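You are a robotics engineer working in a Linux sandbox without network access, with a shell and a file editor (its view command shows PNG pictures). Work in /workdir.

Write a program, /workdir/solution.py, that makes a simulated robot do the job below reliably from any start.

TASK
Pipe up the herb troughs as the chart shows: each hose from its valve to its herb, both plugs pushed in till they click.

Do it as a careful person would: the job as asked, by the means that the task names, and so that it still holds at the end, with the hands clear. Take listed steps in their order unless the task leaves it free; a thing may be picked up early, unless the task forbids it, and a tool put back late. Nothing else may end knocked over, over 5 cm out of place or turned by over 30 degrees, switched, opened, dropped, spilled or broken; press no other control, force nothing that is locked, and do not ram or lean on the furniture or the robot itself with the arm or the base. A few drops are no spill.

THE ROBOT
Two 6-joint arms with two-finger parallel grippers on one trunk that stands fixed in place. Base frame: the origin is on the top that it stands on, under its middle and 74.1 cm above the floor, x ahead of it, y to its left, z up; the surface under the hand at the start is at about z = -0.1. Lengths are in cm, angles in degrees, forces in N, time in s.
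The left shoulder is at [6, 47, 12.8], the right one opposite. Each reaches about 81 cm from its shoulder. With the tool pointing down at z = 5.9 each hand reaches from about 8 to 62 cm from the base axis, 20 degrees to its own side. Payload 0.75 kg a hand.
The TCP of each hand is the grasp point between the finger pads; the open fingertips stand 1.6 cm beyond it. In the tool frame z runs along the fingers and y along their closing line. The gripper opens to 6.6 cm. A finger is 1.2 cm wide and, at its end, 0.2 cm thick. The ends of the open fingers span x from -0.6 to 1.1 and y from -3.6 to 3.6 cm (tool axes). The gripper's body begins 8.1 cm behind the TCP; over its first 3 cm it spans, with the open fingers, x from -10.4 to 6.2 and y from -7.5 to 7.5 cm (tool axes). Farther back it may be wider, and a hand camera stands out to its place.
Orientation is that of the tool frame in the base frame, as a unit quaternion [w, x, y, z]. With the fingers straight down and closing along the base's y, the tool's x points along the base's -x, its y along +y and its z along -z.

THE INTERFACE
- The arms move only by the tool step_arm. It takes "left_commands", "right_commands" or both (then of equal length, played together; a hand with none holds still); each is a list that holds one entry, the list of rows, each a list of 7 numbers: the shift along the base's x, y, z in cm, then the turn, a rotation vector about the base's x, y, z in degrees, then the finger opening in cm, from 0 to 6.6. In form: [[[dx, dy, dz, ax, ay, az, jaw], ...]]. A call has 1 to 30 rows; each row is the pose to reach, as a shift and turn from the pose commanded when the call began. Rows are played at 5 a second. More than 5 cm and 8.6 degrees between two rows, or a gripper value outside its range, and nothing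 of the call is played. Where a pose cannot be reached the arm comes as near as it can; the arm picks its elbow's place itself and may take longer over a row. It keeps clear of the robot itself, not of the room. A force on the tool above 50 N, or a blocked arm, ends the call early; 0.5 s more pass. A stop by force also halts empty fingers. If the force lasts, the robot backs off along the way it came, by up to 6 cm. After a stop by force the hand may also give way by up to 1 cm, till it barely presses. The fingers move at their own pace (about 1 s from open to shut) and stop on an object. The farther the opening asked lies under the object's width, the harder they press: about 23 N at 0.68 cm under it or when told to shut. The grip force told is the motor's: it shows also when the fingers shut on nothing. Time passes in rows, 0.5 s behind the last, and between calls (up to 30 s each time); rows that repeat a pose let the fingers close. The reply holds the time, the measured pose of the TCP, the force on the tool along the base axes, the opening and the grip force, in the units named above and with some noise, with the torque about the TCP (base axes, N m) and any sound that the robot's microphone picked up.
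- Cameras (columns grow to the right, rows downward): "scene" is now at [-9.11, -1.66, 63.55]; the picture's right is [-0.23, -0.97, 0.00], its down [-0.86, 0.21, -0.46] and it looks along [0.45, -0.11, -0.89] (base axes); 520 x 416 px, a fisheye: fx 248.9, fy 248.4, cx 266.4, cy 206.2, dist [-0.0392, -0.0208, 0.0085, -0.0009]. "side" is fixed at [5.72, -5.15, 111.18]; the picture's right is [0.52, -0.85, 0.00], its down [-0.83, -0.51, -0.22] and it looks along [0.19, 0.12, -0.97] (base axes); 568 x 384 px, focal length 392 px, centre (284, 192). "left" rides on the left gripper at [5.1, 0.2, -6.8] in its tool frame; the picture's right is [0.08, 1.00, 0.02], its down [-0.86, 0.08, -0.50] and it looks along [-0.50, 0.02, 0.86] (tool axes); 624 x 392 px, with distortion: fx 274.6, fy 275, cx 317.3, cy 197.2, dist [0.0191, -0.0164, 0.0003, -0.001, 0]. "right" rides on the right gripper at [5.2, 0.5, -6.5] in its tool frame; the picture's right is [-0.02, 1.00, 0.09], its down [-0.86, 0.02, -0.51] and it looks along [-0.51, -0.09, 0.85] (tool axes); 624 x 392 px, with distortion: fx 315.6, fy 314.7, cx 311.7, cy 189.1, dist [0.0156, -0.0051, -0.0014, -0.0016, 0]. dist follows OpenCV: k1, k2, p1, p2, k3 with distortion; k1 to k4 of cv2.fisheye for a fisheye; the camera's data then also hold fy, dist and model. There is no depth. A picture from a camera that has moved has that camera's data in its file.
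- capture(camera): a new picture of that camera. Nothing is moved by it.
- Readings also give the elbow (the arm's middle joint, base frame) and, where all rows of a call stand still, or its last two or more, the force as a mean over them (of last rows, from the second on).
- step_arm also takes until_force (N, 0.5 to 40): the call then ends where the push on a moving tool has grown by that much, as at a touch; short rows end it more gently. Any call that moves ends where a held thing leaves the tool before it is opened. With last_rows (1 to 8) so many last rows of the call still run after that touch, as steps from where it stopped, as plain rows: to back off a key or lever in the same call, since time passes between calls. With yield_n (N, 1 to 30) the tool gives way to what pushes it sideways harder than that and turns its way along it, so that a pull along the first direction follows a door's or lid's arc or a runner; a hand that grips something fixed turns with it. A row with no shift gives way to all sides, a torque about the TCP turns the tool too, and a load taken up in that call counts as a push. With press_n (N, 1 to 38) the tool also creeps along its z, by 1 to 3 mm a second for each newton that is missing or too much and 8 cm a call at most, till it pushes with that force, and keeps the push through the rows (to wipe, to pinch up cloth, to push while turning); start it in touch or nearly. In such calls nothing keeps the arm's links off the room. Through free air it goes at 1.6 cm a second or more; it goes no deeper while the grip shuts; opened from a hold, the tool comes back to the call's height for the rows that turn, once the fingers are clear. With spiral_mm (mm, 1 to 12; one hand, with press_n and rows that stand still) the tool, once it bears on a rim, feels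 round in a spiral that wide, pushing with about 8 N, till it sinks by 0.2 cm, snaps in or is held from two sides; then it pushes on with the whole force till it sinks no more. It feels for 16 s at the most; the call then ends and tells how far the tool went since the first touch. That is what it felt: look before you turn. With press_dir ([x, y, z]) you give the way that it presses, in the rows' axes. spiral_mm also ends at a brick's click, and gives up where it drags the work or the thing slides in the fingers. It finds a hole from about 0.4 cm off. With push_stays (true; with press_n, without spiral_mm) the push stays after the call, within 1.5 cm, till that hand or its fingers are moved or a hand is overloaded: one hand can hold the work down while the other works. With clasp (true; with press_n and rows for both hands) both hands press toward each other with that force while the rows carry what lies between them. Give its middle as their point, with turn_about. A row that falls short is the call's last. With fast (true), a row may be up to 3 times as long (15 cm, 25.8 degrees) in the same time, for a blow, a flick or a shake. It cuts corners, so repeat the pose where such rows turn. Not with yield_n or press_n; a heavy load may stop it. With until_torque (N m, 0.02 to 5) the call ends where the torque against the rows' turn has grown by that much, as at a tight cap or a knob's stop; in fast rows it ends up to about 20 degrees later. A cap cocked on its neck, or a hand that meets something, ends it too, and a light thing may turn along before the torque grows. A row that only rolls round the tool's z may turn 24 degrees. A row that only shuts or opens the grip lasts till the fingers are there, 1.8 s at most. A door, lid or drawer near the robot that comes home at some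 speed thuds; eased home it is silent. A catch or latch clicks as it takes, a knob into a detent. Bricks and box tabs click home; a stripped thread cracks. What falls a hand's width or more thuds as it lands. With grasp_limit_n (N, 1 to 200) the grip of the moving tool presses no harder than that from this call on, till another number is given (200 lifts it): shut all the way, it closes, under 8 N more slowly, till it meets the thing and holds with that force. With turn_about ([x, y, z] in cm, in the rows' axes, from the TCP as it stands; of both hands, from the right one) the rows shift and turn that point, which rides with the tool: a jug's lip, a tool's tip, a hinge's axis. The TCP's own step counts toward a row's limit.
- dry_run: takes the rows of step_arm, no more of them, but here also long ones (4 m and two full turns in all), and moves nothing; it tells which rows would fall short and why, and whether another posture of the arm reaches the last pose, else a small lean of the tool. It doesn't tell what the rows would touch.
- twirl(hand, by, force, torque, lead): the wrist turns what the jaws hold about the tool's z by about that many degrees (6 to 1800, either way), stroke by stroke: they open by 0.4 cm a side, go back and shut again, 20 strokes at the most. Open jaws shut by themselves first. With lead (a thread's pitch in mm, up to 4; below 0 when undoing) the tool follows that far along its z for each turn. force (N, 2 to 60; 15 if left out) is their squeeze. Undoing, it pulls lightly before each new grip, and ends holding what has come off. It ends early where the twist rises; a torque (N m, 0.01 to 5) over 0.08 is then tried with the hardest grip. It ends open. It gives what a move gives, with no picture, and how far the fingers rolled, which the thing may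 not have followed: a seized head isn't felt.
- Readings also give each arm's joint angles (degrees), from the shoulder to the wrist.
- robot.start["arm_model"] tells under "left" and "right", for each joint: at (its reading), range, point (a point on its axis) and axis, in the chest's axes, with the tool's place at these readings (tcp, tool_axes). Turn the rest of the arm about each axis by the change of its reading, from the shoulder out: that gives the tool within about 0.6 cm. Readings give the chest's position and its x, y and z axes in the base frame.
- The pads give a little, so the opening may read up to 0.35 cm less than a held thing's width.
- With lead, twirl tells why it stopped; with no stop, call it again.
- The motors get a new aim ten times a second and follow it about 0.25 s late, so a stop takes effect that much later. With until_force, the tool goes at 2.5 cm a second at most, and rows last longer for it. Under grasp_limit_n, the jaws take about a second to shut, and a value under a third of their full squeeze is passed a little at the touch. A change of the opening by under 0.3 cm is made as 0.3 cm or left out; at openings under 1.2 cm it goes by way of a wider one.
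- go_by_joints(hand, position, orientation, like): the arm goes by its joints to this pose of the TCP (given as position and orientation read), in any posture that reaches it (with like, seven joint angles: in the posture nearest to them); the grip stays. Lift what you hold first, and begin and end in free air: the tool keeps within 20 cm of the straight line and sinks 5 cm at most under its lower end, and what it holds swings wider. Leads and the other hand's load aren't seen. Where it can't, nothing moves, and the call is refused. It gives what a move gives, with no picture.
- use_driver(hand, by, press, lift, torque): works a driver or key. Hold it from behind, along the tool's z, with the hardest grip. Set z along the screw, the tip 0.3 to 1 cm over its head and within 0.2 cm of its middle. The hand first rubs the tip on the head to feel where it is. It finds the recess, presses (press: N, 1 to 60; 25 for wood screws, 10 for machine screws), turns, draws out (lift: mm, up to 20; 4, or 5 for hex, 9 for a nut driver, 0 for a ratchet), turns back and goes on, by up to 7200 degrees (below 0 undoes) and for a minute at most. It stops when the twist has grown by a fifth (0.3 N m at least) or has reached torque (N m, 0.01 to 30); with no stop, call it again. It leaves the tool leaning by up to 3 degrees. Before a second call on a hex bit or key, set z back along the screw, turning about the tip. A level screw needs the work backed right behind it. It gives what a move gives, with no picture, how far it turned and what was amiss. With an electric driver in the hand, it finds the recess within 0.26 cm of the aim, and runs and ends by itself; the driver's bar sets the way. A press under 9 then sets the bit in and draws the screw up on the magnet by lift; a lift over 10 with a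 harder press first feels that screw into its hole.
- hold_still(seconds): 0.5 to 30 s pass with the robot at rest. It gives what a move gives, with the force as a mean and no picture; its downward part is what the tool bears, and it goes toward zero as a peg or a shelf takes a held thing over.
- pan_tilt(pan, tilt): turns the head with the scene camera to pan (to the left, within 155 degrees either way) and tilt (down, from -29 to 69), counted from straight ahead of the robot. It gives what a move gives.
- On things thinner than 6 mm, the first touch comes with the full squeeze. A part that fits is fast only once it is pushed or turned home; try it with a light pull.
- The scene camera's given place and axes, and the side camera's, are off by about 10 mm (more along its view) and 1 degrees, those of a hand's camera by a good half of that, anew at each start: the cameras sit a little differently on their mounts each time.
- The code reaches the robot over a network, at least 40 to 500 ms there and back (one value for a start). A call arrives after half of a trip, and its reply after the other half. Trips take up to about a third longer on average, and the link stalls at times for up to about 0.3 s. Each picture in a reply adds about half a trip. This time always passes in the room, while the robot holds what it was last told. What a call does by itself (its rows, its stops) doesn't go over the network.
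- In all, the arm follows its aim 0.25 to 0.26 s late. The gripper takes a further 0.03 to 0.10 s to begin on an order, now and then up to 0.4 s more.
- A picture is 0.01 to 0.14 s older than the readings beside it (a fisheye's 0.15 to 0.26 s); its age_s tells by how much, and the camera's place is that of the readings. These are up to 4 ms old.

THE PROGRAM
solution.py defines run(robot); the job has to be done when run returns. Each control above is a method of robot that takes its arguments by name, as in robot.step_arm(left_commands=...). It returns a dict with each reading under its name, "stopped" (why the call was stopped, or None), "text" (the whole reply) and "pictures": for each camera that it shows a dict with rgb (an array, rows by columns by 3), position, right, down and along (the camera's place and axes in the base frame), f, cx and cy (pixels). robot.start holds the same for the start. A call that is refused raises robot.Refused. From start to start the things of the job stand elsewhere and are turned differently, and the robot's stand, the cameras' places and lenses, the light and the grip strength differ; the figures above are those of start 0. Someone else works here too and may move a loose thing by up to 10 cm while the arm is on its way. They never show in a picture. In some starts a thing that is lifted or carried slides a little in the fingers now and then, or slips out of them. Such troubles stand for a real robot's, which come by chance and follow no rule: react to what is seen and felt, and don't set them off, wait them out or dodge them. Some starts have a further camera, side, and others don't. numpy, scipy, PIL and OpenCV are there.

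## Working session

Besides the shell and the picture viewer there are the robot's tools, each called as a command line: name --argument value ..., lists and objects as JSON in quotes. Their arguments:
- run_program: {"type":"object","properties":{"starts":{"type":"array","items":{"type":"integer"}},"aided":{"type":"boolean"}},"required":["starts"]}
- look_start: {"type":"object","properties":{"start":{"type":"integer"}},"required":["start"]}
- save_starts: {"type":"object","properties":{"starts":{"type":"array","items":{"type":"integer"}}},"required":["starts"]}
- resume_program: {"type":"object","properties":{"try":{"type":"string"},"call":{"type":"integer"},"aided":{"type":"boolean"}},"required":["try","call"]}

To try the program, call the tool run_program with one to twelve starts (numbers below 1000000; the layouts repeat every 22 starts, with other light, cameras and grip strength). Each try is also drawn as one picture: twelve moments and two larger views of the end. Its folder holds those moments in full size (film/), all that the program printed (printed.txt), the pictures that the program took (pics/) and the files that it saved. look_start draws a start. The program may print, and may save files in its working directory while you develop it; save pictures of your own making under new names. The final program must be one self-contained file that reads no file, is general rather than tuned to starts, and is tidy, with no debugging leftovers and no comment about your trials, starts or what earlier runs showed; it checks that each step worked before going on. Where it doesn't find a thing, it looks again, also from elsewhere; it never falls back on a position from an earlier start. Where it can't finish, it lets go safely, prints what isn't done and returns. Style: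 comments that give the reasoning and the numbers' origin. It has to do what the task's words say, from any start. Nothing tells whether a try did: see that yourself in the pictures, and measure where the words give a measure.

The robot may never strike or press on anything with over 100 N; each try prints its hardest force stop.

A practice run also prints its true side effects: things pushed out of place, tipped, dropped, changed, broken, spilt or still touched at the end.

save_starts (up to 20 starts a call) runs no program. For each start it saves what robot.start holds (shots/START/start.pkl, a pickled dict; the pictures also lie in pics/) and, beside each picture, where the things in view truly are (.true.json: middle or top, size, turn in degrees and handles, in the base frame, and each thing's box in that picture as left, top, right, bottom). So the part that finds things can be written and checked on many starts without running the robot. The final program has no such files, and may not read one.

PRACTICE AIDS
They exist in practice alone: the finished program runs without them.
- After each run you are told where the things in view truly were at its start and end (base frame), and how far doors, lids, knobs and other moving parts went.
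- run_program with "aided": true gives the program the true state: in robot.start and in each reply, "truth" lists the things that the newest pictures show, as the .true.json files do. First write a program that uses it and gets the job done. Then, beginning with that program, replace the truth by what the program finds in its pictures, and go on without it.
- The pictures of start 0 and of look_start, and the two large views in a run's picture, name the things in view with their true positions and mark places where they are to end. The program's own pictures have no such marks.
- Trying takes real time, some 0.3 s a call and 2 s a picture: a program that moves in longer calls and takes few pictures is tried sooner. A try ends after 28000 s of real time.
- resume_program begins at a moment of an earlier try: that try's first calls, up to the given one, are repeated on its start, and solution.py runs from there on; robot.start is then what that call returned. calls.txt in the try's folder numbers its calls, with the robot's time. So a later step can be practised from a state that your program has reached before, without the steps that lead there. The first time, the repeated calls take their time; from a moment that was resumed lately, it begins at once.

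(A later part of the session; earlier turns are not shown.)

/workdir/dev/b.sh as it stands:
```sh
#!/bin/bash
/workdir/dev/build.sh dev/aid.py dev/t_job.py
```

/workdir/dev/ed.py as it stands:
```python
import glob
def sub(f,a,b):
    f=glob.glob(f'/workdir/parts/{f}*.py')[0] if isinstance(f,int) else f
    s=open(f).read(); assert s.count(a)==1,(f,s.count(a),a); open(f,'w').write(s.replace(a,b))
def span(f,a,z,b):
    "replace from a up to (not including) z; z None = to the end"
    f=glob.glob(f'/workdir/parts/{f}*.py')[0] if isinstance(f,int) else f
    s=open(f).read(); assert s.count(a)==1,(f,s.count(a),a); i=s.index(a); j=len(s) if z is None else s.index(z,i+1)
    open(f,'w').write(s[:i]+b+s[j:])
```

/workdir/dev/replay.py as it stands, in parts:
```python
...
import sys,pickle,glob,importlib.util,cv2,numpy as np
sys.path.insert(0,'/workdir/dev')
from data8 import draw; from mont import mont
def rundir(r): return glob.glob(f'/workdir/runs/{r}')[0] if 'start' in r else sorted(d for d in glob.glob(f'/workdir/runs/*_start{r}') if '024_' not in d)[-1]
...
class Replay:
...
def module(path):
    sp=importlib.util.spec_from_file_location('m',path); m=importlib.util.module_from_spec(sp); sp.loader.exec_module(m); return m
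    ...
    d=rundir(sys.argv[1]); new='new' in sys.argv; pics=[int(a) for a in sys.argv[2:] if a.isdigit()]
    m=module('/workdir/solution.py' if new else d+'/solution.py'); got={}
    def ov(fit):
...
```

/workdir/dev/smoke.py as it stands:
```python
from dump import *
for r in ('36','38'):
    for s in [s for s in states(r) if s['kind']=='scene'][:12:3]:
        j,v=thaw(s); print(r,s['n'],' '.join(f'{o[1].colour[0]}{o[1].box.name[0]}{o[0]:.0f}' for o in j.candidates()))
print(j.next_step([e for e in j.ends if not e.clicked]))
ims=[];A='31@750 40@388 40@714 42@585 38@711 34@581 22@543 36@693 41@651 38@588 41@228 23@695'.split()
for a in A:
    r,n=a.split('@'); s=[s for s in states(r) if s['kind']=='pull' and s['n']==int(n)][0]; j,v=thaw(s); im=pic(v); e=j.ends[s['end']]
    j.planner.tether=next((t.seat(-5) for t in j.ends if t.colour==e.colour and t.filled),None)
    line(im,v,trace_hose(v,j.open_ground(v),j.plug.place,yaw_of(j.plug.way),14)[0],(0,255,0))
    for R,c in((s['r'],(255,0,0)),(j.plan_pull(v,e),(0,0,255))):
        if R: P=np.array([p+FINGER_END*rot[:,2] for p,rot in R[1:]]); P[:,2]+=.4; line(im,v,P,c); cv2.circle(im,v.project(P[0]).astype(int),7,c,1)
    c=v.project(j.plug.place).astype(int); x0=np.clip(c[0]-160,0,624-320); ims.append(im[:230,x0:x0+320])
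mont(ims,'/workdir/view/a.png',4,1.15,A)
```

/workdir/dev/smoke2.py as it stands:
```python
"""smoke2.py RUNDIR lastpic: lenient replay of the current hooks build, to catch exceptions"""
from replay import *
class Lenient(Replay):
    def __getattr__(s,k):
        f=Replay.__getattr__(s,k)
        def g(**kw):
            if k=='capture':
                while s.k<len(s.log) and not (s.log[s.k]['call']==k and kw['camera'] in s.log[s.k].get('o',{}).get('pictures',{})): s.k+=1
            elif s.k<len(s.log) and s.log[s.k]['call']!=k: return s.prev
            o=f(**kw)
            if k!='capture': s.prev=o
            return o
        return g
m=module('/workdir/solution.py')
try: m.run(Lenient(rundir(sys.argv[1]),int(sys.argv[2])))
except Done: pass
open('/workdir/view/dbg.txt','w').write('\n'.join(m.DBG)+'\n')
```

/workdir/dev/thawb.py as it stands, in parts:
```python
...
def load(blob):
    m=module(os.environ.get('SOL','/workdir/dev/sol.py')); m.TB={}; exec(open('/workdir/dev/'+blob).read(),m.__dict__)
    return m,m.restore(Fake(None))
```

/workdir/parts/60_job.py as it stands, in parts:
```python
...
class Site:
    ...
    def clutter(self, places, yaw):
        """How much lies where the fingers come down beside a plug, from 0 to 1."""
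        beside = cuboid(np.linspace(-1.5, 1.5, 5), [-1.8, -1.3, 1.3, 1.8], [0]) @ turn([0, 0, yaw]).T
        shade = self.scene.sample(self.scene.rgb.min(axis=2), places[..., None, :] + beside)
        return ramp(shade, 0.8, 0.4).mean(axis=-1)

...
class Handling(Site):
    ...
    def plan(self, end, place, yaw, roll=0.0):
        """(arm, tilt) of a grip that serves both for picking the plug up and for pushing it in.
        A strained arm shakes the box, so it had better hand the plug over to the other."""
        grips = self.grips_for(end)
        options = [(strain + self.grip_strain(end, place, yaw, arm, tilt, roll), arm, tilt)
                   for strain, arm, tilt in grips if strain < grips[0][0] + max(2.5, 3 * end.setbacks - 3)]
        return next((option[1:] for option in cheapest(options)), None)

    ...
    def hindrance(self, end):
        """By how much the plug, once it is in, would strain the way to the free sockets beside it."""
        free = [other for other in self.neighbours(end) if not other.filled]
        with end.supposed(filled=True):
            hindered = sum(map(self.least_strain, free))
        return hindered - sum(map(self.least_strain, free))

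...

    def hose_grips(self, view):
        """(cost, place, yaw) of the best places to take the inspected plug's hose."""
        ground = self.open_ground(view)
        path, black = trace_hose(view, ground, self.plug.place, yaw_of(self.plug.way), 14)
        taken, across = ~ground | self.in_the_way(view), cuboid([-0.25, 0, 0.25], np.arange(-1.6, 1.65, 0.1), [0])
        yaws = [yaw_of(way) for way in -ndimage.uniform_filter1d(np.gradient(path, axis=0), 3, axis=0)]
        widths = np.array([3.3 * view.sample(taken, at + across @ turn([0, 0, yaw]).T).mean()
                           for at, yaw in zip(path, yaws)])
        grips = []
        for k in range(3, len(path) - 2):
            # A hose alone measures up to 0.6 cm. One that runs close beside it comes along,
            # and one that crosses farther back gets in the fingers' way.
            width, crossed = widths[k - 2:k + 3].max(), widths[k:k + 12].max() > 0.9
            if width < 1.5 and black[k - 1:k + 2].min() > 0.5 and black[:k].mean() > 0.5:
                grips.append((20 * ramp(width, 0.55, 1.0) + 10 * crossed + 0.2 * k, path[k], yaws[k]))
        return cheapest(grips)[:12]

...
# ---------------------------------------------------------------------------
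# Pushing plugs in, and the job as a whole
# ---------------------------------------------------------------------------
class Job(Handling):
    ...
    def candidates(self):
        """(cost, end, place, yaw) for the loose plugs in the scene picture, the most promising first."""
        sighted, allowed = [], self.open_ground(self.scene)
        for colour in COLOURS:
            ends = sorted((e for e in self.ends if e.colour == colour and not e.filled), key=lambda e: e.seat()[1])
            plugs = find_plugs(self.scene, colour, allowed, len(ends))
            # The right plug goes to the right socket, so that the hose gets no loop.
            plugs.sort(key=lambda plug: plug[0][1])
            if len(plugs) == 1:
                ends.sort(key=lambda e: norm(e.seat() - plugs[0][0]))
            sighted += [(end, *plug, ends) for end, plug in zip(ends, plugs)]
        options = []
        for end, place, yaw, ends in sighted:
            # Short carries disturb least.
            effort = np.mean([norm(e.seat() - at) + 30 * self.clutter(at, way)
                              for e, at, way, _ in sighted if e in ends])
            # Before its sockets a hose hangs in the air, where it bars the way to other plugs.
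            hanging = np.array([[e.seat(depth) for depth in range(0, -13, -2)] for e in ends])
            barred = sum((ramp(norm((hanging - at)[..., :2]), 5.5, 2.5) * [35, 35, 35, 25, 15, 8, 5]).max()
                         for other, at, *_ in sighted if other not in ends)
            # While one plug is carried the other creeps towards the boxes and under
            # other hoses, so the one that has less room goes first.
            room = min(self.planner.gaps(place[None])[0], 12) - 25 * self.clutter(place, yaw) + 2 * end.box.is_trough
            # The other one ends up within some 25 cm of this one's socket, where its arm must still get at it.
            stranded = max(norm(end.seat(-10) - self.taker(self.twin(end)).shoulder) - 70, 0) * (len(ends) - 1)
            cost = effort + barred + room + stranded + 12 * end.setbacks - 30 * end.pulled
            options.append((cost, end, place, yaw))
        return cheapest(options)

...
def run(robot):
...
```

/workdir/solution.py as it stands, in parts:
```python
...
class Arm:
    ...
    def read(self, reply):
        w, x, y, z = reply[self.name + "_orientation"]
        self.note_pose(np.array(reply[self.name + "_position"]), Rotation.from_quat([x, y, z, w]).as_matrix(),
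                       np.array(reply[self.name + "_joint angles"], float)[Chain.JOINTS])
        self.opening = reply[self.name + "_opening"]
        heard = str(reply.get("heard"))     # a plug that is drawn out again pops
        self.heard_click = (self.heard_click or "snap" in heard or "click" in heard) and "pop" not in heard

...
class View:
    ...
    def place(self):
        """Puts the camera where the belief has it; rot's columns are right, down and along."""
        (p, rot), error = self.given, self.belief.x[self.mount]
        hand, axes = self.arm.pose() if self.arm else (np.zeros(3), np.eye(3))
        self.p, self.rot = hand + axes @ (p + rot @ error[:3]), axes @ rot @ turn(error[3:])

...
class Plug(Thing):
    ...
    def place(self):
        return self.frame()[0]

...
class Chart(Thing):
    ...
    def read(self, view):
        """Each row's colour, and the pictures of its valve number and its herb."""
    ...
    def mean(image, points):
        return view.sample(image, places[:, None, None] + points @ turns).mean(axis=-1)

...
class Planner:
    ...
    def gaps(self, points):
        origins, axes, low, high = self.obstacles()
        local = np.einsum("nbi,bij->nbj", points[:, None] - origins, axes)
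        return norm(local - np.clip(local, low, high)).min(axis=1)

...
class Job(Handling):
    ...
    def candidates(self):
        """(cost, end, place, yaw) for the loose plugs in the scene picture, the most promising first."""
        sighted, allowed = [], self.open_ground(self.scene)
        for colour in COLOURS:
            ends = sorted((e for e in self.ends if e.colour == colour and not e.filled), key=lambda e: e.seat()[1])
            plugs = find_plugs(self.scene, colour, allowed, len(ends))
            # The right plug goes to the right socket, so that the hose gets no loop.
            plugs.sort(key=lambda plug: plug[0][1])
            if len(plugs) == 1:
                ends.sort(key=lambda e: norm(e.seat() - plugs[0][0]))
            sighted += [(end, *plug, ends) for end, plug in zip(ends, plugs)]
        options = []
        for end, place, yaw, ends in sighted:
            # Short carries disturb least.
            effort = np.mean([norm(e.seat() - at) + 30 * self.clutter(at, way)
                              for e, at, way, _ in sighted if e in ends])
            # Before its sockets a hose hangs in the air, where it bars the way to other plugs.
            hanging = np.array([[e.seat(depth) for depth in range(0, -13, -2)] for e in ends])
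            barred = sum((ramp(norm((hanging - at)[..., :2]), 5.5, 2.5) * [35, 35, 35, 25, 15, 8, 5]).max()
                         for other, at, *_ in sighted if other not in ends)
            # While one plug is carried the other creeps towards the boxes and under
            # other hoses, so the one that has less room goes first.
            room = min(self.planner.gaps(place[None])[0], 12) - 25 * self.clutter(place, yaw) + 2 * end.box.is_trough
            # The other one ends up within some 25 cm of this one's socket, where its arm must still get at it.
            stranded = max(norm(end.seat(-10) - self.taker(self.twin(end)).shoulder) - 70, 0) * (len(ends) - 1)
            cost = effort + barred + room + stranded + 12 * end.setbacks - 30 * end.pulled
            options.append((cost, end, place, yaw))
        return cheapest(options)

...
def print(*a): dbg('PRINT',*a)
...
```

```bash
cd /workdir/dev; python3 - <<'E'
new=open('/workdir/parts/60_job.py').read(); old=open('/workdir/dev/parts_055/60_job.py').read()
a,b=old.index('    def hose_grips'),old.index('# Pushing plugs in, and the job')
c,d=new.index('    def hose_grips'),new.index('# Pushing plugs in, and the job')
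open('/workdir/parts/60_job.py','w').write(new[:c]+old[a:b]+new[d:])
E
./b.sh; cat > o_creep3.py <<'E'
from fake import *
R=[r for r in pickle.load(open('creep.pkl','rb')) if int(r['run'][:3])>=37]
A=np.array([r['a0'][:2] for r in R]); B=np.array([r['b0'][:2] for r in R]); B1=np.array([r['b1'][:2] for r in R]); S=np.array([r['seat'][:2] for r in R])
ah=B[:,0]-A[:,0]; T=np.array([len(r['ev'])>0 for r in R]); G=np.array([r['gap'] for r in R]); N=np.array([r['ev'].count('|') for r in R])
for lo,hi in((-30,-8),(-8,-4),(-4,0),(0,4),(4,8),(8,30)):
    m=(ah>=lo)&(ah<hi); print(lo,hi,m.sum(),'trouble %.2f steps %.2f gap %.1f'%(T[m].mean(),N[m].mean(),np.median(G[m])))
for r,a in zip(R,ah):
    if a>=5 and int(r['run'][:3])>=48: print(r['run'],r['s']%22,r['e'],r['a0'],'->',r['seat'][:2].round(),'| twin',r['b0'],'->',r['b1'],'gap %.1f'%r['gap'],r['seat2'][:2].round(),r['ev'][:20],r['ok'])
E
python3 o_creep3.py
cat > o_cand.py <<'E'
import sys; sys.path.insert(0,'/workdir/dev')
from replay import *
import builtins
d=rundir(sys.argv[1]); src=open(d+'/solution.py').read()
src=src.replace("            options.append((cost, end, place, yaw))\n","            options.append((cost, end, place, yaw)); end.colour=='%s' and __import__('builtins').print(SPY.pic,end,place.round(),'cost %%.1f effort %%.1f barred %%.1f gap %%.1f clutter %%.1f stranded %%.1f hind %%.1f'%%(cost,effort,barred,self.planner.gaps(place[None])[0],25*self.clutter(place,yaw),stranded,self.hindrance(end)),self.plan(end,place,yaw) is not None)\n"%sys.argv[2])
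open('/tmp/s.py','w').write(src); m=module('/tmp/s.py')
try: m.run(Replay(d,int(sys.argv[3])))
except Done: pass
E
python3 o_cand.py 055_start153 white 120
```

```text
-30 -8 13 trouble 0.15 steps 0.15 gap 15.9
-8 -4 47 trouble 0.21 steps 0.36 gap 13.8
-4 0 110 trouble 0.27 steps 0.64 gap 9.4
0 4 92 trouble 0.30 steps 1.02 gap 8.9
4 8 37 trouble 0.38 steps 0.62 gap 7.2
8 30 14 trouble 0.43 steps 1.00 gap 9.5
048_start105 17 yl [ 30. -10. -20.] -> [ 38. -17.] | twin [35.  6. 10.] -> [34.  7. 40.] gap 15.5 [57.  8.]  False
048_start107 19 yv [32.  1. 20.] -> [52. -1.] | twin [37. -9. 10.] -> [ 43. -13. -20.] gap 6.3 [ 48. -14.]  True
048_start71 5 bv [ 33.  -2. -20.] -> [45.  1.] | twin [38. 22. 10.] -> [38. 22. 40.] gap 6.0 [42. 28.] P| True
048_start88 0 yv [30. -4. 20.] -> [43.  4.] | twin [ 36. -13.  10.] -> [ 36. -12. -40.] gap 4.3 [ 38. -25.]  True
049_start101 13 bs [20. 13. 30.] -> [38. 32.] | twin [27. -3. 10.] -> [ 25.   4. -60.] gap 13.7 [38.  5.]  True
049_start127 17 wl [ 31. -13. -10.] -> [ 38. -25.] | twin [ 37.  -2. -10.] -> [35. -3. 30.] gap 11.0 [52.  2.] P| True
049_start94 6 ov [ 23. -29.  90.] -> [46. -7.] | twin [ 31. -30.  90.] -> [ 34. -26. -50.] gap 9.6 [ 45. -28.]  True
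049_start96 8 bs [37. 18. 30.] -> [47. 27.] | twin [42. -1. 10.] -> [ 36.  -5. -80.] gap 10.8 [45. -1.] P| True
049_start97 9 wl [ 32. -20. -40.] -> [ 45. -34.] | twin [ 37. -15. -50.] -> [ 37. -17.  50.] gap 7.8 [54. -8.]  True
049_start99 11 ol [ 27. -32. -20.] -> [ 57. -33.] | twin [ 32. -20. -10.] -> [ 30. -20. 110.] gap 12.5 [41. -3.]  True
055_start132 0 bv [ 20.   7. -50.] -> [42.  0.] | twin [ 26.  16. -30.] -> [32. 19. 40.] gap 1.9 [44. 28.] P| True
055_start144 12 yv [27.  2. 60.] -> [44.  2.] | twin [35. -4. 60.] -> [ 43. -11. -10.] gap 2.8 [ 38. -25.] P| True
055_start146 14 yv [27.  7. 20.] -> [43.  3.] | twin [34. -4. 10.] -> [ 36.  -6. -20.] gap 6.7 [ 43. -23.]  True
055_start146 14 rs [32. 28. 20.] -> [48. 20.] | twin [39. 17. 10.] -> [ 40.  11. -10.] gap 6.3 [44.  7.]  True
055_start148 16 bv [ 30.   9. -30.] -> [42. -3.] | twin [ 37.  22. -10.] -> [36. 21. 30.] gap 9.1 [43. 29.]  True
055_start148 16 wl [ 23. -19. -70.] -> [ 39. -30.] | twin [ 28. -12.  10.] -> [ 26. -12.  70.] gap 15.1 [42. -7.]  True
055_start150 18 bs [21. 23. 50.] -> [39. 32.] | twin [30. 13. 40.] -> [ 32.   8. -20.] gap 11.5 [43.  2.] P| True
055_start152 20 wv [ 26. -17.  40.] -> [42. -4.] | twin [ 33. -21.  40.] -> [ 34. -22. -30.] gap 6.5 [ 42. -34.] P|xL|P| True
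055_start153 21 wv [30. -8. 40.] -> [57. -6.] | twin [ 40. -14.  30.] -> [ 54. -15.  10.] gap 3.1 [ 45. -29.] Nx|Nx|Nx|Nx|Nx|Nx False
18 the white plug at the long trough [ 42. -14.  -1.] cost 31.0 effort 22.2 barred 0.2 gap 6.6 clutter 0.0 stranded 0.0 hind 0.0 True
18 the white plug at the valve block [33. -5. -1.] cost 30.6 effort 22.2 barred 0.2 gap 18.3 clutter 3.8 stranded 0.0 hind 16.6 True
46 the white plug at the long trough [ 42. -14.  -0.] cost 30.7 effort 22.1 barred 0.1 gap 6.6 clutter 0.0 stranded 0.0 hind 0.0 True
46 the white plug at the valve block [34. -7. -0.] cost 30.0 effort 22.1 barred 0.1 gap 16.2 clutter 4.2 stranded 0.0 hind 16.6 True
69 the white plug at the long trough [ 42. -13.  -0.] cost 35.0 effort 25.8 barred 0.6 gap 6.6 clutter 0.0 stranded 0.0 hind 0.0 True
69 the white plug at the valve block [35. -8. -0.] cost 27.0 effort 25.8 barred 0.6 gap 14.3 clutter 11.3 stranded 0.0 hind 16.6 True
90 the white plug at the long trough [ 41. -13.  -0.] cost 32.9 effort 29.6 barred 0.0 gap 7.2 clutter 5.9 stranded 0.0 hind 0.0 False
90 the white plug at the valve block [35. -8. -0.] cost 30.4 effort 29.6 barred 0.0 gap 14.4 clutter 11.2 stranded 0.0 hind 0.0 True
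116 the white plug at the long trough [ 42. -13.  -0.] cost 34.7 effort 26.0 barred 0.0 gap 6.7 clutter 0.0 stranded 0.0 hind 0.0 True
116 the white plug at the valve block [35. -8. -0.] cost 26.4 effort 26.0 barred 0.0 gap 14.3 clutter 11.6 stranded 0.0 hind 0.0 True
119 the white plug at the long trough [ 40. -14.  -0.] cost 34.4 effort 24.6 barred 0.0 gap 7.8 clutter 0.0 stranded 0.0 hind 0.0 True
119 the white plug at the valve block [30. -8. -0.] cost 6.7 effort 24.6 barred 0.0 gap 17.0 clutter 4.7 stranded 0.0 hind 0.0 True
```

```bash
cd /workdir/dev; cat > o_creep4.py <<'E'
import pickle,collections,numpy as np
R=pickle.load(open('creep.pkl','rb')); D=collections.defaultdict(list)
for r in R: D[r['s']%22,r['e'][0]].append(r)
for k in [(0,'y'),(6,'o'),(0,'b'),(12,'y'),(14,'y'),(14,'r'),(18,'b'),(20,'w'),(21,'w'),(19,'y'),(16,'b'),(16,'w'),(17,'w')]:
    print(k,' '.join(f"{r['run'][:3]}:{r['e']}[{r['b0'][0]-r['a0'][0]:.0f}]g{r['gap']:.0f}{r['ev'][:12]}{'' if r['ok'] else '!'}" for r in D[k]))
E
python3 o_creep4.py
```

```text
(0, 'y') 033:yl[-2]g9 037:yl[-2]g9L|L| 040:yl[-2]g7P|L| 048:yv[6]g4 055:yl[-5]g11L|
(6, 'o') 037:ol[-8]g12 040:ov[8]g10 049:ov[8]g10
(0, 'b') 033:bs[-6]g10 037:bs[-5]g9 040:bv[5]g3 048:bs[-5]g10 055:bv[6]g2P|
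(12, 'y') 034:yv[9]g4xL|P|xL| 043:yl[-9]g20 055:yv[8]g3P|
(14, 'y') 034:yv[6]g6P| 037:yv[6]g5 043:yv[5]g5 055:yv[7]g7
(14, 'r') 034:rs[1]g3x|P| 037:rv[-1]g14 043:rv[-1]g13 055:rs[7]g6
(18, 'b') 034:bv[0]g16P|x|P| 037:bs[7]g12xL|P| 043:bs[9]g12xL|P|x| 055:bs[9]g12P|
(20, 'w') 034:wv[5]g7P|xL|xL|P|xL! 037:wv[4]g7P| 043:wl[-1]g13P| 055:wv[7]g7P|xL|P|
(21, 'w') 034:wl[-5]g14 043:wv[6]g2P|xL|P| 055:wv[10]g3Nx|Nx|Nx|Nx|!
(19, 'y') 034:yl[0]g8L|L|L|L|L|L|! 043:yv[1]g14 048:yv[5]g6 049:yv[0]g9
(16, 'b') 034:bs[-8]g14 037:bs[-8]g14 043:bs[-7]g13 055:bv[7]g9
(16, 'w') 034:wv[8]g7Nx|Nx|Nx|Nx| 037:wl[-9]g17 043:wv[-2]g5xL|P| 055:wl[5]g15
(17, 'w') 033:wl[14]g4xL|Px|P|xL|x! 037:wl[2]g14xL! 040:wl[2]g11P|P|L|Px|P|x 040:wl[2]g12P|L|L|P|L| 043:wl[2]g11Nx|P|P|P|P|P! 048:wl[2]g12P|L|P|L|P|L| 049:wl[6]g11P|
```

```bash
cd /workdir/dev; python3 - <<'E'
import sys; sys.path.insert(0,'/workdir/dev')
from ed import *
sub(60,'''            cost = effort + barred + room + stranded + 12 * end.setbacks - 30 * end.pulled
''','''            # If it lies ahead, it is pushed on by about as much again, and should stay 6 cm from the boxes.
            front = max((at for other, at, *_ in sighted if other in ends), key=lambda at: at[0])
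            lead = front[0] - place[0]
            cornered = 4 * np.clip(lead + 6 - self.planner.gaps(front[None])[0], 0, lead)
            cost = effort + barred + room + stranded + cornered + 12 * end.setbacks - 30 * end.pulled
''')
E
./b.sh; python3 smoke.py 2>&1 | tail -5; python3 smoke2.py 048_start81 60 2>&1 | tail -3; grep -c Traceback ../view/dbg.txt; grep "CANDS\|FETCH" ../view/dbg.txt | head -3 | cut -c1-200; cp -r ../parts parts_058; wc -l ../solution.py; grep -c BLOB ../solution.py
```

```text
38 50 ov49 ol50 yv53 yl58 bs67 rv69 rs71 wl85 bv89 wv125
38 223 bv27 ov35 ol39 rs39 rv40 wl63 wv109
38 339 rs36 ov36 ol38 wl63 wv108
38 507 ov26 wl49
(<sol.End object at 0x7f638fd52960>, array([ 31.94, -27.28,   0.36]), <sol.Arm object at 0x7f638fd576b0>)
0
  78   145 CANDS p25 yv(37,11,-30) bs(35,29,0) bv(36,19,10) ol(37,-30,50) ov(34,-30,20) yl(33,4,-10) wl(34,-15,30) wv(32,-6,20) rv(25,23,30) rs(21,34,30)
  78   145 FETCH the yellow plug at the valve block [36.83 11.36  0.27]
 142   271 CANDS p48 yl(43,1,30) ol(37,-30,50) ov(34,-30,20) rv(25,23,30) rs(21,34,30) bv(36,19,10) bs(35,29,0) wl(34,-15,30) wv(31,-6,20)
2392 ../solution.py
0
```

run_program --starts '[155,157,158,159,160,161,162,163,167,171,173,175]'

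```text
start 155: the program ran to its end; ended at 1504 s after 769 calls; force stops 0; side effects: none; picture: runs/058_start155/film.png
truly, at the start (base frame, cm): drip hose with red plugs middle [28.0, 37.4, 0.0]; red hose plug middle [35.2, 47.6, 0.4], turned -59.0 degrees; red hose plug middle [38.7, 41.8, 0.4], turned -36.0 degrees; drip hose with blue plugs middle [17.1, 3.8, 0.2]; blue hose plug middle [21.5, 16.2, 0.4], turned -51.0 degrees; blue hose plug middle [30.7, 4.0, 0.6], turned -86.0 degrees; drip hose with yellow plugs middle [29.7, 3.2, 0.2]; yellow hose plug middle [40.8, 9.7, 0.4], turned -83.0 degrees; yellow hose plug middle [42.0, -0.6, 0.4], turned -84.0 degrees; drip hose with white plugs middle [27.6, 0.0, 0.3]; white hose plug middle [40.1, 4.8, 0.4], turned -102.0 degrees; white hose plug middle [38.5, -5.5, 0.4], turned -99.0 degrees; drip hose with orange plugs middle [28.1, -32.3, 0.0]; orange hose plug middle [36.5, -20.8, 0.4], turned -66.0 degrees; orange hose plug middle [41.7, -40.1, 0.4], turned -102.0 degrees; short herb trough middle [45.3, 28.5, 5.9], turned -86.0 degrees
truly, at the end (base frame, cm): drip hose with red plugs middle [40.1, 15.1, 3.4]; red hose plug middle [39.7, 23.9, 4.2], turned -85.0 degrees; red hose plug middle [51.1, 15.3, 4.2], turned -86.0 degrees; drip hose with blue plugs middle [37.2, 17.0, 1.6]; blue hose plug middle [39.3, 32.3, 4.1], turned -84.0 degrees; blue hose plug middle [51.7, 7.9, 4.1], turned -89.0 degrees; drip hose with yellow plugs middle [38.8, -1.5, 1.9]; yellow hose plug middle [51.4, 11.5, 4.1], turned -84.0 degrees; yellow hose plug middle [45.0, -14.4, 4.1], turned -72.0 degrees; drip hose with white plugs middle [40.2, -9.6, 2.0]; white hose plug middle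 [51.8, 4.0, 4.1], turned -85.0 degrees; white hose plug middle [47.5, -21.5, 4.1], turned -74.0 degrees; drip hose with orange plugs middle [41.8, -14.8, 2.7]; orange hose plug middle [52.1, 0.2, 4.1], turned -84.0 degrees; orange hose plug middle [49.8, -28.6, 4.1], turned -74.0 degrees; short herb trough middle [45.4, 28.5, 5.9], turned -86.0 degrees

start 157: the program ran to its end; ended at 1709 s after 799 calls; force stops 0; side effects: none; picture: runs/058_start157/film.png
truly, at the start (base frame, cm): drip hose with red plugs middle [25.8, 34.1, 0.1]; red hose plug middle [38.1, 33.8, 0.4], turned -116.0 degrees; red hose plug middle [36.1, 28.8, 0.4], turned -91.0 degrees; drip hose with blue plugs middle [21.4, -1.7, 0.1]; blue hose plug middle [30.2, 7.6, 0.4], turned -67.0 degrees; blue hose plug middle [34.3, -1.9, 0.4], turned -67.0 degrees; drip hose with yellow plugs middle [29.8, 2.5, 0.4]; yellow hose plug middle [41.9, 7.6, 0.4], turned -97.0 degrees; yellow hose plug middle [40.6, -2.8, 0.4], turned -97.0 degrees; drip hose with white plugs middle [25.1, -18.5, 0.1]; white hose plug middle [35.9, -12.4, 0.4], turned -86.0 degrees; white hose plug middle [37.5, -21.2, 0.4], turned -78.0 degrees; drip hose with orange plugs middle [28.8, -39.1, 0.1]; orange hose plug middle [39.1, -32.1, 0.4], turned -75.0 degrees; orange hose plug middle [40.2, -37.3, 0.4], turned -58.0 degrees; short herb trough middle [46.8, 27.3, 6.0], turned -104.0 degrees
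truly, at the end (base frame, cm): drip hose with red plugs middle [32.4, 14.3, 2.0]; red hose plug middle [40.0, 24.6, 4.2], turned -103.0 degrees; red hose plug middle [45.9, 6.9, 4.2], turned -77.0 degrees; drip hose with blue plugs middle [38.3, 15.7, 4.1]; blue hose plug middle [42.1, 32.9, 4.3], turned -104.0 degrees; blue hose plug middle [47.9, -0.4, 4.3], turned -78.0 degrees; drip hose with yellow plugs middle [36.0, -8.9, 2.0]; yellow hose plug middle [46.8, 3.1, 4.2], turned -75.0 degrees; yellow hose plug middle [46.4, -18.4, 4.2], turned -100.0 degrees; drip hose with white plugs middle [36.4, -14.6, 1.8]; white hose plug middle [48.8, -4.2, 4.2], turned -75.0 degrees; white hose plug middle [45.2, -25.9, 4.2], turned -100.0 degrees; drip hose with orange plugs middle [36.8, -19.9, 2.5]; orange hose plug middle [49.8, -7.9, 4.2], turned -75.0 degrees; orange hose plug middle [44.1, -33.4, 4.3], turned -101.0 degrees; short herb trough middle [46.8, 27.3, 6.0], turned -104.0 degrees

start 158: the program ran to its end; ended at 3040 s after 1450 calls; force stops 0; side effects: drip orange hose b is still touched; picture: runs/058_start158/film.png
truly, at the start (base frame, cm): drip hose with red plugs middle [19.3, 29.5, -0.3]; red hose plug middle [27.5, 41.2, 0.1], turned -62.0 degrees; red hose plug middle [32.6, 25.9, 0.1], turned -70.0 degrees; drip hose with blue plugs middle [20.5, 10.1, -0.1]; blue hose plug middle [32.6, 10.5, 0.1], turned -115.0 degrees; blue hose plug middle [31.0, 3.5, 0.1], turned -97.0 degrees; drip hose with yellow plugs middle [24.9, 0.8, -0.3]; yellow hose plug middle [36.5, 6.4, 0.1], turned -88.0 degrees; yellow hose plug middle [36.9, -4.0, 0.1], turned -88.0 degrees; drip hose with white plugs middle [23.9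, -22.7, -0.3]; white hose plug middle [27.2, -10.0, 0.1], turned -46.0 degrees; white hose plug middle [38.0, -20.1, 0.1], turned -59.0 degrees; drip hose with orange plugs middle [28.1, -35.1, -0.3]; orange hose plug middle [40.2, -30.3, 0.1], turned -96.0 degrees; orange hose plug middle [39.5, -39.2, 0.1], turned -82.0 degrees; valve block middle [50.4, -2.1, 4.1], turned -85.0 degrees
truly, at the end (base frame, cm): drip hose with red plugs middle [33.2, 10.3, 1.8]; red hose plug middle [44.9, 18.5, 3.9], turned -64.0 degrees; red hose plug middle [44.0, 5.0, 3.9], turned -85.0 degrees; drip hose with blue plugs middle [33.6, 9.8, 1.7]; blue hose plug middle [41.0, 26.1, 3.9], turned -62.0 degrees; blue hose plug middle [44.7, -2.5, 4.0], turned -87.0 degrees; drip hose with yellow plugs middle [36.5, -11.4, 1.8]; yellow hose plug middle [44.4, 1.2, 3.9], turned -84.0 degrees; yellow hose plug middle [49.5, -21.6, 3.9], turned -91.0 degrees; drip hose with white plugs middle [36.9, -18.9, 1.6]; white hose plug middle [44.9, -6.4, 3.9], turned -84.0 degrees; white hose plug middle [49.6, -29.2, 3.9], turned -90.0 degrees; drip hose with orange plugs middle [37.5, -24.8, 2.0]; orange hose plug middle [45.2, -10.3, 3.9], turned -83.0 degrees; orange hose plug middle [49.5, -36.9, 3.9], turned -89.0 degrees; long herb trough middle [55.7, -29.1, 6.0], turned -89.0 degrees

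start 159: the program ran to its end; ended at 1392 s after 750 calls; force stops 0; side effects: none; picture: runs/058_start159/film.png
truly, at the start (base frame, cm): drip hose with red plugs middle [28.2, 27.2, 0.2]; red hose plug middle [39.4, 34.2, 0.6], turned -66.0 degrees; red hose plug middle [38.2, 28.9, 0.6], turned -46.0 degrees; drip hose with blue plugs middle [23.8, 13.7, 0.2]; blue hose plug middle [34.2, 18.8, 0.6], turned -97.0 degrees; blue hose plug middle [36.6, 11.2, 0.6], turned -76.0 degrees; drip hose with yellow plugs middle [26.1, -6.0, 0.2]; yellow hose plug middle [36.6, 2.2, 0.6], turned -77.0 degrees; yellow hose plug middle [38.7, -10.4, 0.6], turned -86.0 degrees; drip hose with white plugs middle [22.7, -23.9, 0.2]; white hose plug middle [31.8, -15.2, 0.6], turned -73.0 degrees; white hose plug middle [35.8, -25.1, 0.6], turned -74.0 degrees; drip hose with orange plugs middle [31.4, -34.7, 0.2]; orange hose plug middle [42.5, -32.9, 0.6], turned -113.0 degrees; orange hose plug middle [43.4, -40.2, 0.6], turned -96.0 degrees; long herb trough middle [48.9, -25.2, 6.5], turned -48.0 degrees
truly, at the end (base frame, cm): drip hose with red plugs middle [32.7, 13.7, 2.2]; red hose plug middle [43.0, 19.0, 4.4], turned -84.0 degrees; red hose plug middle [45.4, 9.1, 4.5], turned -89.0 degrees; drip hose with blue plugs middle [33.8, 13.6, 2.7]; blue hose plug middle [42.1, 27.6, 4.5], turned -82.0 degrees; blue hose plug middle [45.4, 1.5, 4.5], turned -91.0 degrees; drip hose with yellow plugs middle [34.4, -10.1, 2.4]; yellow hose plug middle [45.3, 5.2, 4.5], turned -87.0 degrees; yellow hose plug middle [39.1, -23.5, 4.4], turned -50.0 degrees; drip hose with white plugs middle [35.8, -16.8, 4.8]; white hose plug middle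 [45.5, -2.5, 4.5], turned -87.0 degrees; white hose plug middle [44.3, -29.2, 4.5], turned -50.0 degrees; drip hose with orange plugs middle [39.5, -22.9, 2.4]; orange hose plug middle [45.5, -6.4, 4.5], turned -86.0 degrees; orange hose plug middle [49.4, -34.9, 4.5], turned -50.0 degrees; long herb trough middle [48.8, -25.2, 6.5], turned -48.0 degrees

start 160: the program ran to its end; ended at 2526 s after 1321 calls; force stops 0; side effects: none; picture: runs/058_start160/film.png
truly, at the start (base frame, cm): drip hose with red plugs middle [31.5, 31.1, -0.4]; red hose plug middle [44.1, 38.8, 0.0], turned -78.0 degrees; red hose plug middle [41.9, 23.9, 0.0], turned -80.0 degrees; drip hose with blue plugs middle [22.1, 9.8, -0.2]; blue hose plug middle [33.7, 16.1, 0.0], turned -74.0 degrees; blue hose plug middle [32.1, 6.2, 0.2], turned -102.0 degrees; drip hose with yellow plugs middle [31.4, 4.9, -0.3]; yellow hose plug middle [44.1, 6.9, 0.0], turned -105.0 degrees; yellow hose plug middle [41.5, -3.1, 0.0], turned -105.0 degrees; drip hose with white plugs middle [27.0, -20.2, -0.4]; white hose plug middle [32.2, -8.3, 0.0], turned -37.0 degrees; white hose plug middle [39.9, -17.3, 0.0], turned -65.0 degrees; drip hose with orange plugs middle [24.7, -41.1, -0.4]; orange hose plug middle [23.5, -29.4, 0.0], turned -3.0 degrees; orange hose plug middle [30.8, -29.9, 0.0], turned -3.0 degrees; valve block middle [52.5, -0.2, 4.1], turned -95.0 degrees
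truly, at the end (base frame, cm): drip hose with red plugs middle [37.2, 19.8, 1.6]; red hose plug middle [48.0, 22.5, 3.9], turned -115.0 degrees; red hose plug middle [48.1, 10.7, 3.9], turned -96.0 degrees; drip hose with blue plugs middle [40.6, 18.4, 2.9]; blue hose plug middle [51.7, 30.3, 3.9], turned -113.0 degrees; blue hose plug middle [47.3, 3.1, 4.0], turned -99.0 degrees; drip hose with yellow plugs middle [34.3, -3.2, 0.8]; yellow hose plug middle [47.7, 6.8, 3.9], turned -95.0 degrees; yellow hose plug middle [31.7, -17.6, 0.0], turned -124.0 degrees; drip hose with white plugs middle [40.1, -11.0, 1.6]; white hose plug middle [47.0, -0.9, 3.9], turned -94.0 degrees; white hose plug middle [51.8, -24.6, 3.9], turned -150.0 degrees; drip hose with orange plugs middle [36.3, -13.1, 1.6]; orange hose plug middle [46.5, -4.8, 3.9], turned -94.0 degrees; orange hose plug middle [45.0, -28.3, 3.9], turned -149.0 degrees; long herb trough middle [54.8, -29.9, 6.0], turned -151.0 degrees

start 161: the program ran to its end; ended at 1350 s after 769 calls; force stops 0; side effects: none; picture: runs/058_start161/film.png
truly, at the start (base frame, cm): drip hose with red plugs middle [22.6, 17.3, 0.3]; red hose plug middle [33.5, 24.0, 0.5], turned -81.0 degrees; red hose plug middle [34.9, 13.3, 0.5], turned -85.0 degrees; drip hose with blue plugs middle [26.1, 8.0, 0.3]; blue hose plug middle [37.4, 15.9, 0.5], turned -75.0 degrees; blue hose plug middle [37.4, 5.5, 0.6], turned -69.0 degrees; drip hose with yellow plugs middle [31.6, -3.8, 0.2]; yellow hose plug middle [44.2, -1.0, 0.5], turned -101.0 degrees; yellow hose plug middle [42.1, -11.2, 0.5], turned -101.0 degrees; drip hose with white plugs middle [21.6, -0.8, 0.5]; white hose plug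 middle [30.1, 9.8, 0.6], turned -74.0 degrees; white hose plug middle [35.2, -4.7, 0.6], turned -75.0 degrees; drip hose with orange plugs middle [25.3, -26.6, 0.2]; orange hose plug middle [33.5, -14.8, 0.5], turned -53.0 degrees; orange hose plug middle [37.2, -26.5, 0.5], turned -58.0 degrees; long herb trough middle [52.7, -18.5, 6.3], turned -103.0 degrees
truly, at the end (base frame, cm): drip hose with red plugs middle [34.9, 21.4, 2.0]; red hose plug middle [42.7, 28.3, 4.3], turned -116.0 degrees; red hose plug middle [48.6, 14.5, 4.3], turned -85.0 degrees; drip hose with blue plugs middle [39.6, 21.8, 2.1]; blue hose plug middle [46.3, 35.8, 4.3], turned -114.0 degrees; blue hose plug middle [49.4, 7.1, 4.3], turned -86.0 degrees; drip hose with yellow plugs middle [38.0, 0.9, 2.0]; yellow hose plug middle [49.1, 10.7, 4.3], turned -83.0 degrees; yellow hose plug middle [48.8, -9.9, 4.3], turned -104.0 degrees; drip hose with white plugs middle [37.6, -5.7, 2.1]; white hose plug middle [49.8, 3.4, 4.3], turned -84.0 degrees; white hose plug middle [47.0, -17.1, 4.3], turned -104.0 degrees; drip hose with orange plugs middle [37.4, -10.9, 2.4]; orange hose plug middle [50.2, -0.3, 4.3], turned -84.0 degrees; orange hose plug middle [45.3, -24.4, 4.3], turned -105.0 degrees; short herb trough middle [49.7, 29.5, 6.0], turned -116.0 degrees

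start 162: the program ran to its end; ended at 1493 s after 710 calls; force stops 0; side effects: none; picture: runs/058_start162/film.png
truly, at the start (base frame, cm): drip hose with red plugs middle [36.4, 38.5, -0.4]; red hose plug middle [46.9, 44.2, 0.0], turned -93.0 degrees; red hose plug middle [49.5, 33.4, 0.0], turned -91.0 degrees; drip hose with blue plugs middle [26.1, 18.9, -0.2]; blue hose plug middle [38.5, 20.2, 0.0], turned -113.0 degrees; blue hose plug middle [35.1, 8.0, 0.0], turned -121.0 degrees; drip hose with yellow plugs middle [27.3, 12.4, -0.4]; yellow hose plug middle [40.2, 12.8, 0.0], turned -112.0 degrees; yellow hose plug middle [36.3, 3.1, 0.0], turned -112.0 degrees; drip hose with white plugs middle [23.7, -15.6, -0.2]; white hose plug middle [33.1, -7.3, 0.0], turned -78.0 degrees; white hose plug middle [37.2, -19.9, 0.0], turned -89.0 degrees; drip hose with orange plugs middle [24.7, -28.4, -0.4]; orange hose plug middle [32.6, -15.7, 0.0], turned -48.0 degrees; orange hose plug middle [38.2, -33.5, 0.0], turned -85.0 degrees; valve block middle [51.4, -0.4, 4.0], turned -86.0 degrees
truly, at the end (base frame, cm): drip hose with red plugs middle [34.5, 11.9, 1.6]; red hose plug middle [46.7, 17.9, 3.9], turned -88.0 degrees; red hose plug middle [44.9, 6.8, 3.8], turned -86.0 degrees; drip hose with blue plugs middle [36.3, 12.0, 2.2]; blue hose plug middle [46.5, 26.5, 3.9], turned -86.0 degrees; blue hose plug middle [45.5, -0.8, 3.9], turned -88.0 degrees; drip hose with yellow plugs middle [36.6, -8.6, 1.9]; yellow hose plug middle [49.1, -20.3, 3.9], turned -111.0 degrees; drip hose with white plugs middle [35.5, -15.4, 1.7]; white hose plug middle [45.8, -4.7, 3.9], turned -85.0 degrees; white hose plug middle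 [46.3, -27.5, 3.9], turned -112.0 degrees; drip hose with orange plugs middle [34.8, -20.3, 1.5]; orange hose plug middle [46.1, -8.6, 3.9], turned -84.0 degrees; orange hose plug middle [43.6, -34.6, 3.9], turned -113.0 degrees; long herb trough middle [52.0, -29.7, 5.9], turned -111.0 degrees; short herb trough middle [52.7, 22.4, 5.7], turned -89.0 degrees

start 163: the program ran to its end; ended at 1685 s after 787 calls; force stops 0; side effects: none; picture: runs/058_start163/film.png
truly, at the start (base frame, cm): drip hose with red plugs middle [35.8, 40.5, -0.5]; red hose plug middle [50.1, 41.9, -0.1], turned -111.0 degrees; red hose plug middle [39.6, 25.8, -0.1], turned -146.0 degrees; drip hose with blue plugs middle [20.0, 19.1, -0.5]; blue hose plug middle [31.8, 20.7, -0.1], turned -111.0 degrees; blue hose plug middle [30.7, 11.5, -0.1], turned -102.0 degrees; drip hose with yellow plugs middle [32.7, 1.9, -0.4]; yellow hose plug middle [46.1, -1.1, -0.1], turned -137.0 degrees; yellow hose plug middle [37.2, -10.2, -0.1], turned -125.0 degrees; drip hose with white plugs middle [25.6, -8.9, -0.5]; white hose plug middle [35.9, -14.8, -0.1], turned -148.0 degrees; white hose plug middle [31.0, -20.2, -0.1], turned -130.0 degrees; drip hose with orange plugs middle [21.6, -32.8, -0.5]; orange hose plug middle [34.6, -34.2, -0.1], turned -116.0 degrees; orange hose plug middle [30.0, -40.8, -0.1], turned -103.0 degrees; short herb trough middle [53.3, 23.0, 5.3], turned -81.0 degrees
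truly, at the end (base frame, cm): drip hose with red plugs middle [39.6, 7.6, 1.4]; red hose plug middle [48.2, 17.9, 3.6], turned -80.0 degrees; red hose plug middle [52.1, 3.8, 3.6], turned -79.0 degrees; drip hose with blue plugs middle [41.6, 9.6, 2.5]; blue hose plug middle [46.9, 26.1, 3.6], turned -79.0 degrees; blue hose plug middle [53.6, -3.5, 3.6], turned -78.0 degrees; drip hose with yellow plugs middle [40.3, -15.0, 1.5]; yellow hose plug middle [52.9, 0.1, 3.6], turned -77.0 degrees; yellow hose plug middle [42.9, -26.9, 3.5], turned -71.0 degrees; drip hose with white plugs middle [41.0, -19.9, 2.2]; white hose plug middle [54.4, -7.1, 3.6], turned -77.0 degrees; white hose plug middle [45.4, -33.8, 3.6], turned -71.0 degrees; drip hose with orange plugs middle [43.0, -26.0, 3.2]; orange hose plug middle [55.2, -10.8, 3.6], turned -76.0 degrees; orange hose plug middle [47.9, -40.7, 3.6], turned -72.0 degrees; long herb trough middle [50.9, -31.8, 5.6], turned -70.0 degrees

start 167: the program ran to its end; ended at 1505 s after 765 calls; force stops 0; side effects: none; picture: runs/058_start167/film.png
truly, at the start (base frame, cm): drip hose with red plugs middle [10.5, 23.0, -0.4]; red hose plug middle [23.2, 28.0, 0.0], turned -87.0 degrees; red hose plug middle [21.0, 16.4, 0.0], turned -85.0 degrees; drip hose with blue plugs middle [12.8, 2.9, -0.4]; blue hose plug middle [21.4, 14.6, 0.0], turned -64.0 degrees; blue hose plug middle [26.3, -2.9, 0.0], turned -81.0 degrees; drip hose with yellow plugs middle [20.5, 0.8, -0.2]; yellow hose plug middle [35.5, -0.1, 0.0], turned -104.0 degrees; yellow hose plug middle [21.2, -14.0, 0.0], turned -142.0 degrees; drip hose with white plugs middle [19.4, -11.9, -0.4]; white hose plug middle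 [30.9, -6.1, 0.0], turned -87.0 degrees; white hose plug middle [31.4, -16.5, 0.0], turned -87.0 degrees; drip hose with orange plugs middle [22.0, -25.9, -0.4]; orange hose plug middle [31.7, -30.3, 0.0], turned -143.0 degrees; orange hose plug middle [30.5, -35.7, 0.0], turned -120.0 degrees; valve block middle [43.4, 5.7, 4.0], turned -81.0 degrees
truly, at the end (base frame, cm): drip hose with red plugs middle [25.6, 18.0, 1.5]; red hose plug middle [37.6, 22.8, 3.8], turned -90.0 degrees; red hose plug middle [36.5, 12.3, 3.8], turned -82.0 degrees; drip hose with blue plugs middle [27.7, 17.6, 2.4]; blue hose plug middle [37.5, 31.2, 3.8], turned -88.0 degrees; blue hose plug middle [37.6, 4.8, 3.8], turned -83.0 degrees; drip hose with yellow plugs middle [31.5, -9.0, 1.7]; yellow hose plug middle [37.1, 8.4, 3.8], turned -79.0 degrees; yellow hose plug middle [39.5, -22.4, 3.8], turned -39.0 degrees; drip hose with white plugs middle [34.4, -16.3, 2.5]; white hose plug middle [38.2, 1.0, 3.8], turned -79.0 degrees; white hose plug middle [45.5, -26.9, 3.8], turned -39.0 degrees; drip hose with orange plugs middle [38.8, -20.6, 3.8]; orange hose plug middle [51.6, -31.5, 3.8], turned -38.0 degrees; short herb trough middle [43.5, 27.0, 5.6], turned -90.0 degrees; long herb trough middle [49.2, -22.2, 5.8], turned -37.0 degrees

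start 171: the program ran to its end; ended at 1977 s after 1021 calls; force stops 0; side effects: none; picture: runs/058_start171/film.png
truly, at the start (base frame, cm): drip hose with red plugs middle [28.3, 36.8, 0.2]; red hose plug middle [39.3, 34.3, 0.5], turned -132.0 degrees; red hose plug middle [37.6, 28.0, 0.5], turned -114.0 degrees; drip hose with blue plugs middle [30.0, 14.6, 0.2]; blue hose plug middle [36.3, 25.7, 0.5], turned -61.0 degrees; blue hose plug middle [44.7, 12.9, 0.5], turned -78.0 degrees; drip hose with yellow plugs middle [26.6, -2.3, 0.2]; yellow hose plug middle [34.9, 7.6, 0.5], turned -64.0 degrees; yellow hose plug middle [39.4, -1.8, 0.5], turned -64.0 degrees; drip hose with white plugs middle [20.5, -4.3, 0.3]; white hose plug middle [32.9, -1.2, 0.6], turned -98.0 degrees; white hose plug middle [30.9, -12.6, 0.5], turned -109.0 degrees; drip hose with orange plugs middle [18.2, -15.5, 0.2]; orange hose plug middle [29.6, -15.1, 0.5], turned -119.0 degrees; orange hose plug middle [29.0, -23.4, 0.5], turned -104.0 degrees; long herb trough middle [44.3, -24.7, 6.3], turned -88.0 degrees
truly, at the end (base frame, cm): drip hose with red plugs middle [43.4, 15.9, 2.2]; red hose plug middle [45.5, 22.2, 4.3], turned -108.0 degrees; red hose plug middle [59.6, 9.4, 4.3], turned -136.0 degrees; drip hose with blue plugs middle [42.3, 18.6, 1.8]; blue hose plug middle [48.3, 30.1, 4.3], turned -108.0 degrees; blue hose plug middle [54.1, 4.5, 4.3], turned -139.0 degrees; drip hose with yellow plugs middle [41.3, -1.8, 2.8]; yellow hose plug middle [56.8, 6.9, 4.3], turned -136.0 degrees; yellow hose plug middle [38.2, -17.3, 4.3], turned -90.0 degrees; drip hose with white plugs middle [37.8, -8.4, 3.0]; white hose plug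 middle [51.2, 1.9, 4.3], turned -136.0 degrees; white hose plug middle [38.5, -24.8, 4.3], turned -90.0 degrees; drip hose with orange plugs middle [38.0, -14.3, 3.3]; orange hose plug middle [48.4, -0.5, 4.3], turned -136.0 degrees; orange hose plug middle [38.7, -32.3, 4.3], turned -91.0 degrees; long herb trough middle [44.3, -24.7, 6.3], turned -88.0 degrees

start 173: the program ran to its end; ended at 1758 s after 947 calls; force stops 0; side effects: none; picture: runs/058_start173/film.png
truly, at the start (base frame, cm): drip hose with red plugs middle [24.3, 28.1, 0.0]; red hose plug middle [36.3, 35.6, 0.4], turned -78.0 degrees; red hose plug middle [35.6, 22.1, 0.4], turned -87.0 degrees; drip hose with blue plugs middle [32.5, 5.4, 0.0]; blue hose plug middle [43.6, 11.5, 0.4], turned -78.0 degrees; blue hose plug middle [44.9, 1.5, 0.4], turned -88.0 degrees; drip hose with yellow plugs middle [28.1, -5.1, 0.0]; yellow hose plug middle [40.0, 0.0, 0.4], turned -88.0 degrees; yellow hose plug middle [39.8, -10.4, 0.4], turned -91.0 degrees; drip hose with white plugs middle [23.1, -9.4, 0.2]; white hose plug middle [34.2, -3.4, 0.4], turned -88.0 degrees; white hose plug middle [35.4, -13.3, 0.4], turned -84.0 degrees; drip hose with orange plugs middle [24.1, -30.7, 0.0]; orange hose plug middle [35.4, -24.7, 0.4], turned -92.0 degrees; orange hose plug middle [36.1, -38.3, 0.4], turned -100.0 degrees; long herb trough middle [51.0, -23.2, 6.2], turned -110.0 degrees
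truly, at the end (base frame, cm): drip hose with red plugs middle [40.3, 10.7, 2.1]; red hose plug middle [49.2, 26.7, 4.2], turned -62.0 degrees; red hose plug middle [48.6, 2.3, 4.2], turned -39.0 degrees; drip hose with blue plugs middle [46.2, 13.5, 3.4]; blue hose plug middle [45.3, 34.2, 4.2], turned -58.0 degrees; blue hose plug middle [54.6, -2.3, 4.2], turned -42.0 degrees; drip hose with yellow plugs middle [39.5, -7.0, 1.9]; yellow hose plug middle [51.6, -0.1, 4.2], turned -38.0 degrees; yellow hose plug middle [48.0, -14.0, 4.2], turned -110.0 degrees; drip hose with white plugs middle [42.5, -10.8, 2.3]; white hose plug middle [57.7, -4.7, 4.2], turned -39.0 degrees; white hose plug middle [45.3, -21.1, 4.2], turned -110.0 degrees; drip hose with orange plugs middle [44.0, -14.4, 3.3]; orange hose plug middle [60.6, -7.0, 4.2], turned -40.0 degrees; orange hose plug middle [42.8, -28.2, 4.2], turned -112.0 degrees; short herb trough middle [52.6, 33.3, 6.0], turned -62.0 degrees

start 175: the program ran to its end; ended at 1340 s after 759 calls; force stops 0; side effects: none; picture: runs/058_start175/film.png
truly, at the start (base frame, cm): drip hose with red plugs middle [24.2, 20.2, -0.6]; red hose plug middle [31.4, 30.8, -0.2], turned -55.0 degrees; red hose plug middle [37.4, 20.9, -0.2], turned -65.0 degrees; drip hose with blue plugs middle [21.4, 2.1, -0.4]; blue hose plug middle [27.9, 13.1, -0.2], turned -60.0 degrees; blue hose plug middle [35.8, 0.7, -0.2], turned -76.0 degrees; drip hose with yellow plugs middle [32.1, 2.3, -0.6]; yellow hose plug middle [45.5, 3.7, -0.2], turned -103.0 degrees; yellow hose plug middle [41.4, -5.2, -0.2], turned -103.0 degrees; drip hose with white plugs middle [27.7, -15.4, -0.6]; white hose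 plug middle [33.5, -5.3, -0.2], turned -52.0 degrees; white hose plug middle [40.7, -11.9, -0.2], turned -58.0 degrees; drip hose with orange plugs middle [21.6, -28.9, -0.6]; orange hose plug middle [34.1, -22.7, -0.2], turned -88.0 degrees; orange hose plug middle [32.5, -35.9, -0.2], turned -93.0 degrees; long herb trough middle [50.5, -29.5, 5.4], turned -96.0 degrees
truly, at the end (base frame, cm): drip hose with red plugs middle [41.4, 14.1, 1.2]; red hose plug middle [50.2, 25.0, 3.5], turned -119.0 degrees; red hose plug middle [51.7, 3.9, 3.5], turned -67.0 degrees; drip hose with blue plugs middle [49.4, 14.9, 3.9]; blue hose plug middle [54.4, 32.3, 3.6], turned -119.0 degrees; blue hose plug middle [54.9, -2.8, 3.5], turned -67.0 degrees; drip hose with yellow plugs middle [40.3, -13.1, 1.0]; yellow hose plug middle [53.3, 0.5, 3.4], turned -64.0 degrees; yellow hose plug middle [45.5, -21.6, 3.5], turned -94.0 degrees; drip hose with white plugs middle [41.1, -15.8, 1.5]; white hose plug middle [56.5, -6.1, 3.5], turned -65.0 degrees; white hose plug middle [44.7, -28.9, 3.5], turned -98.0 degrees; drip hose with orange plugs middle [42.6, -21.1, 2.0]; orange hose plug middle [58.2, -9.5, 3.5], turned -64.0 degrees; orange hose plug middle [44.0, -36.2, 3.5], turned -98.0 degrees; long herb trough middle [50.5, -29.5, 5.4], turned -96.0 degrees
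```

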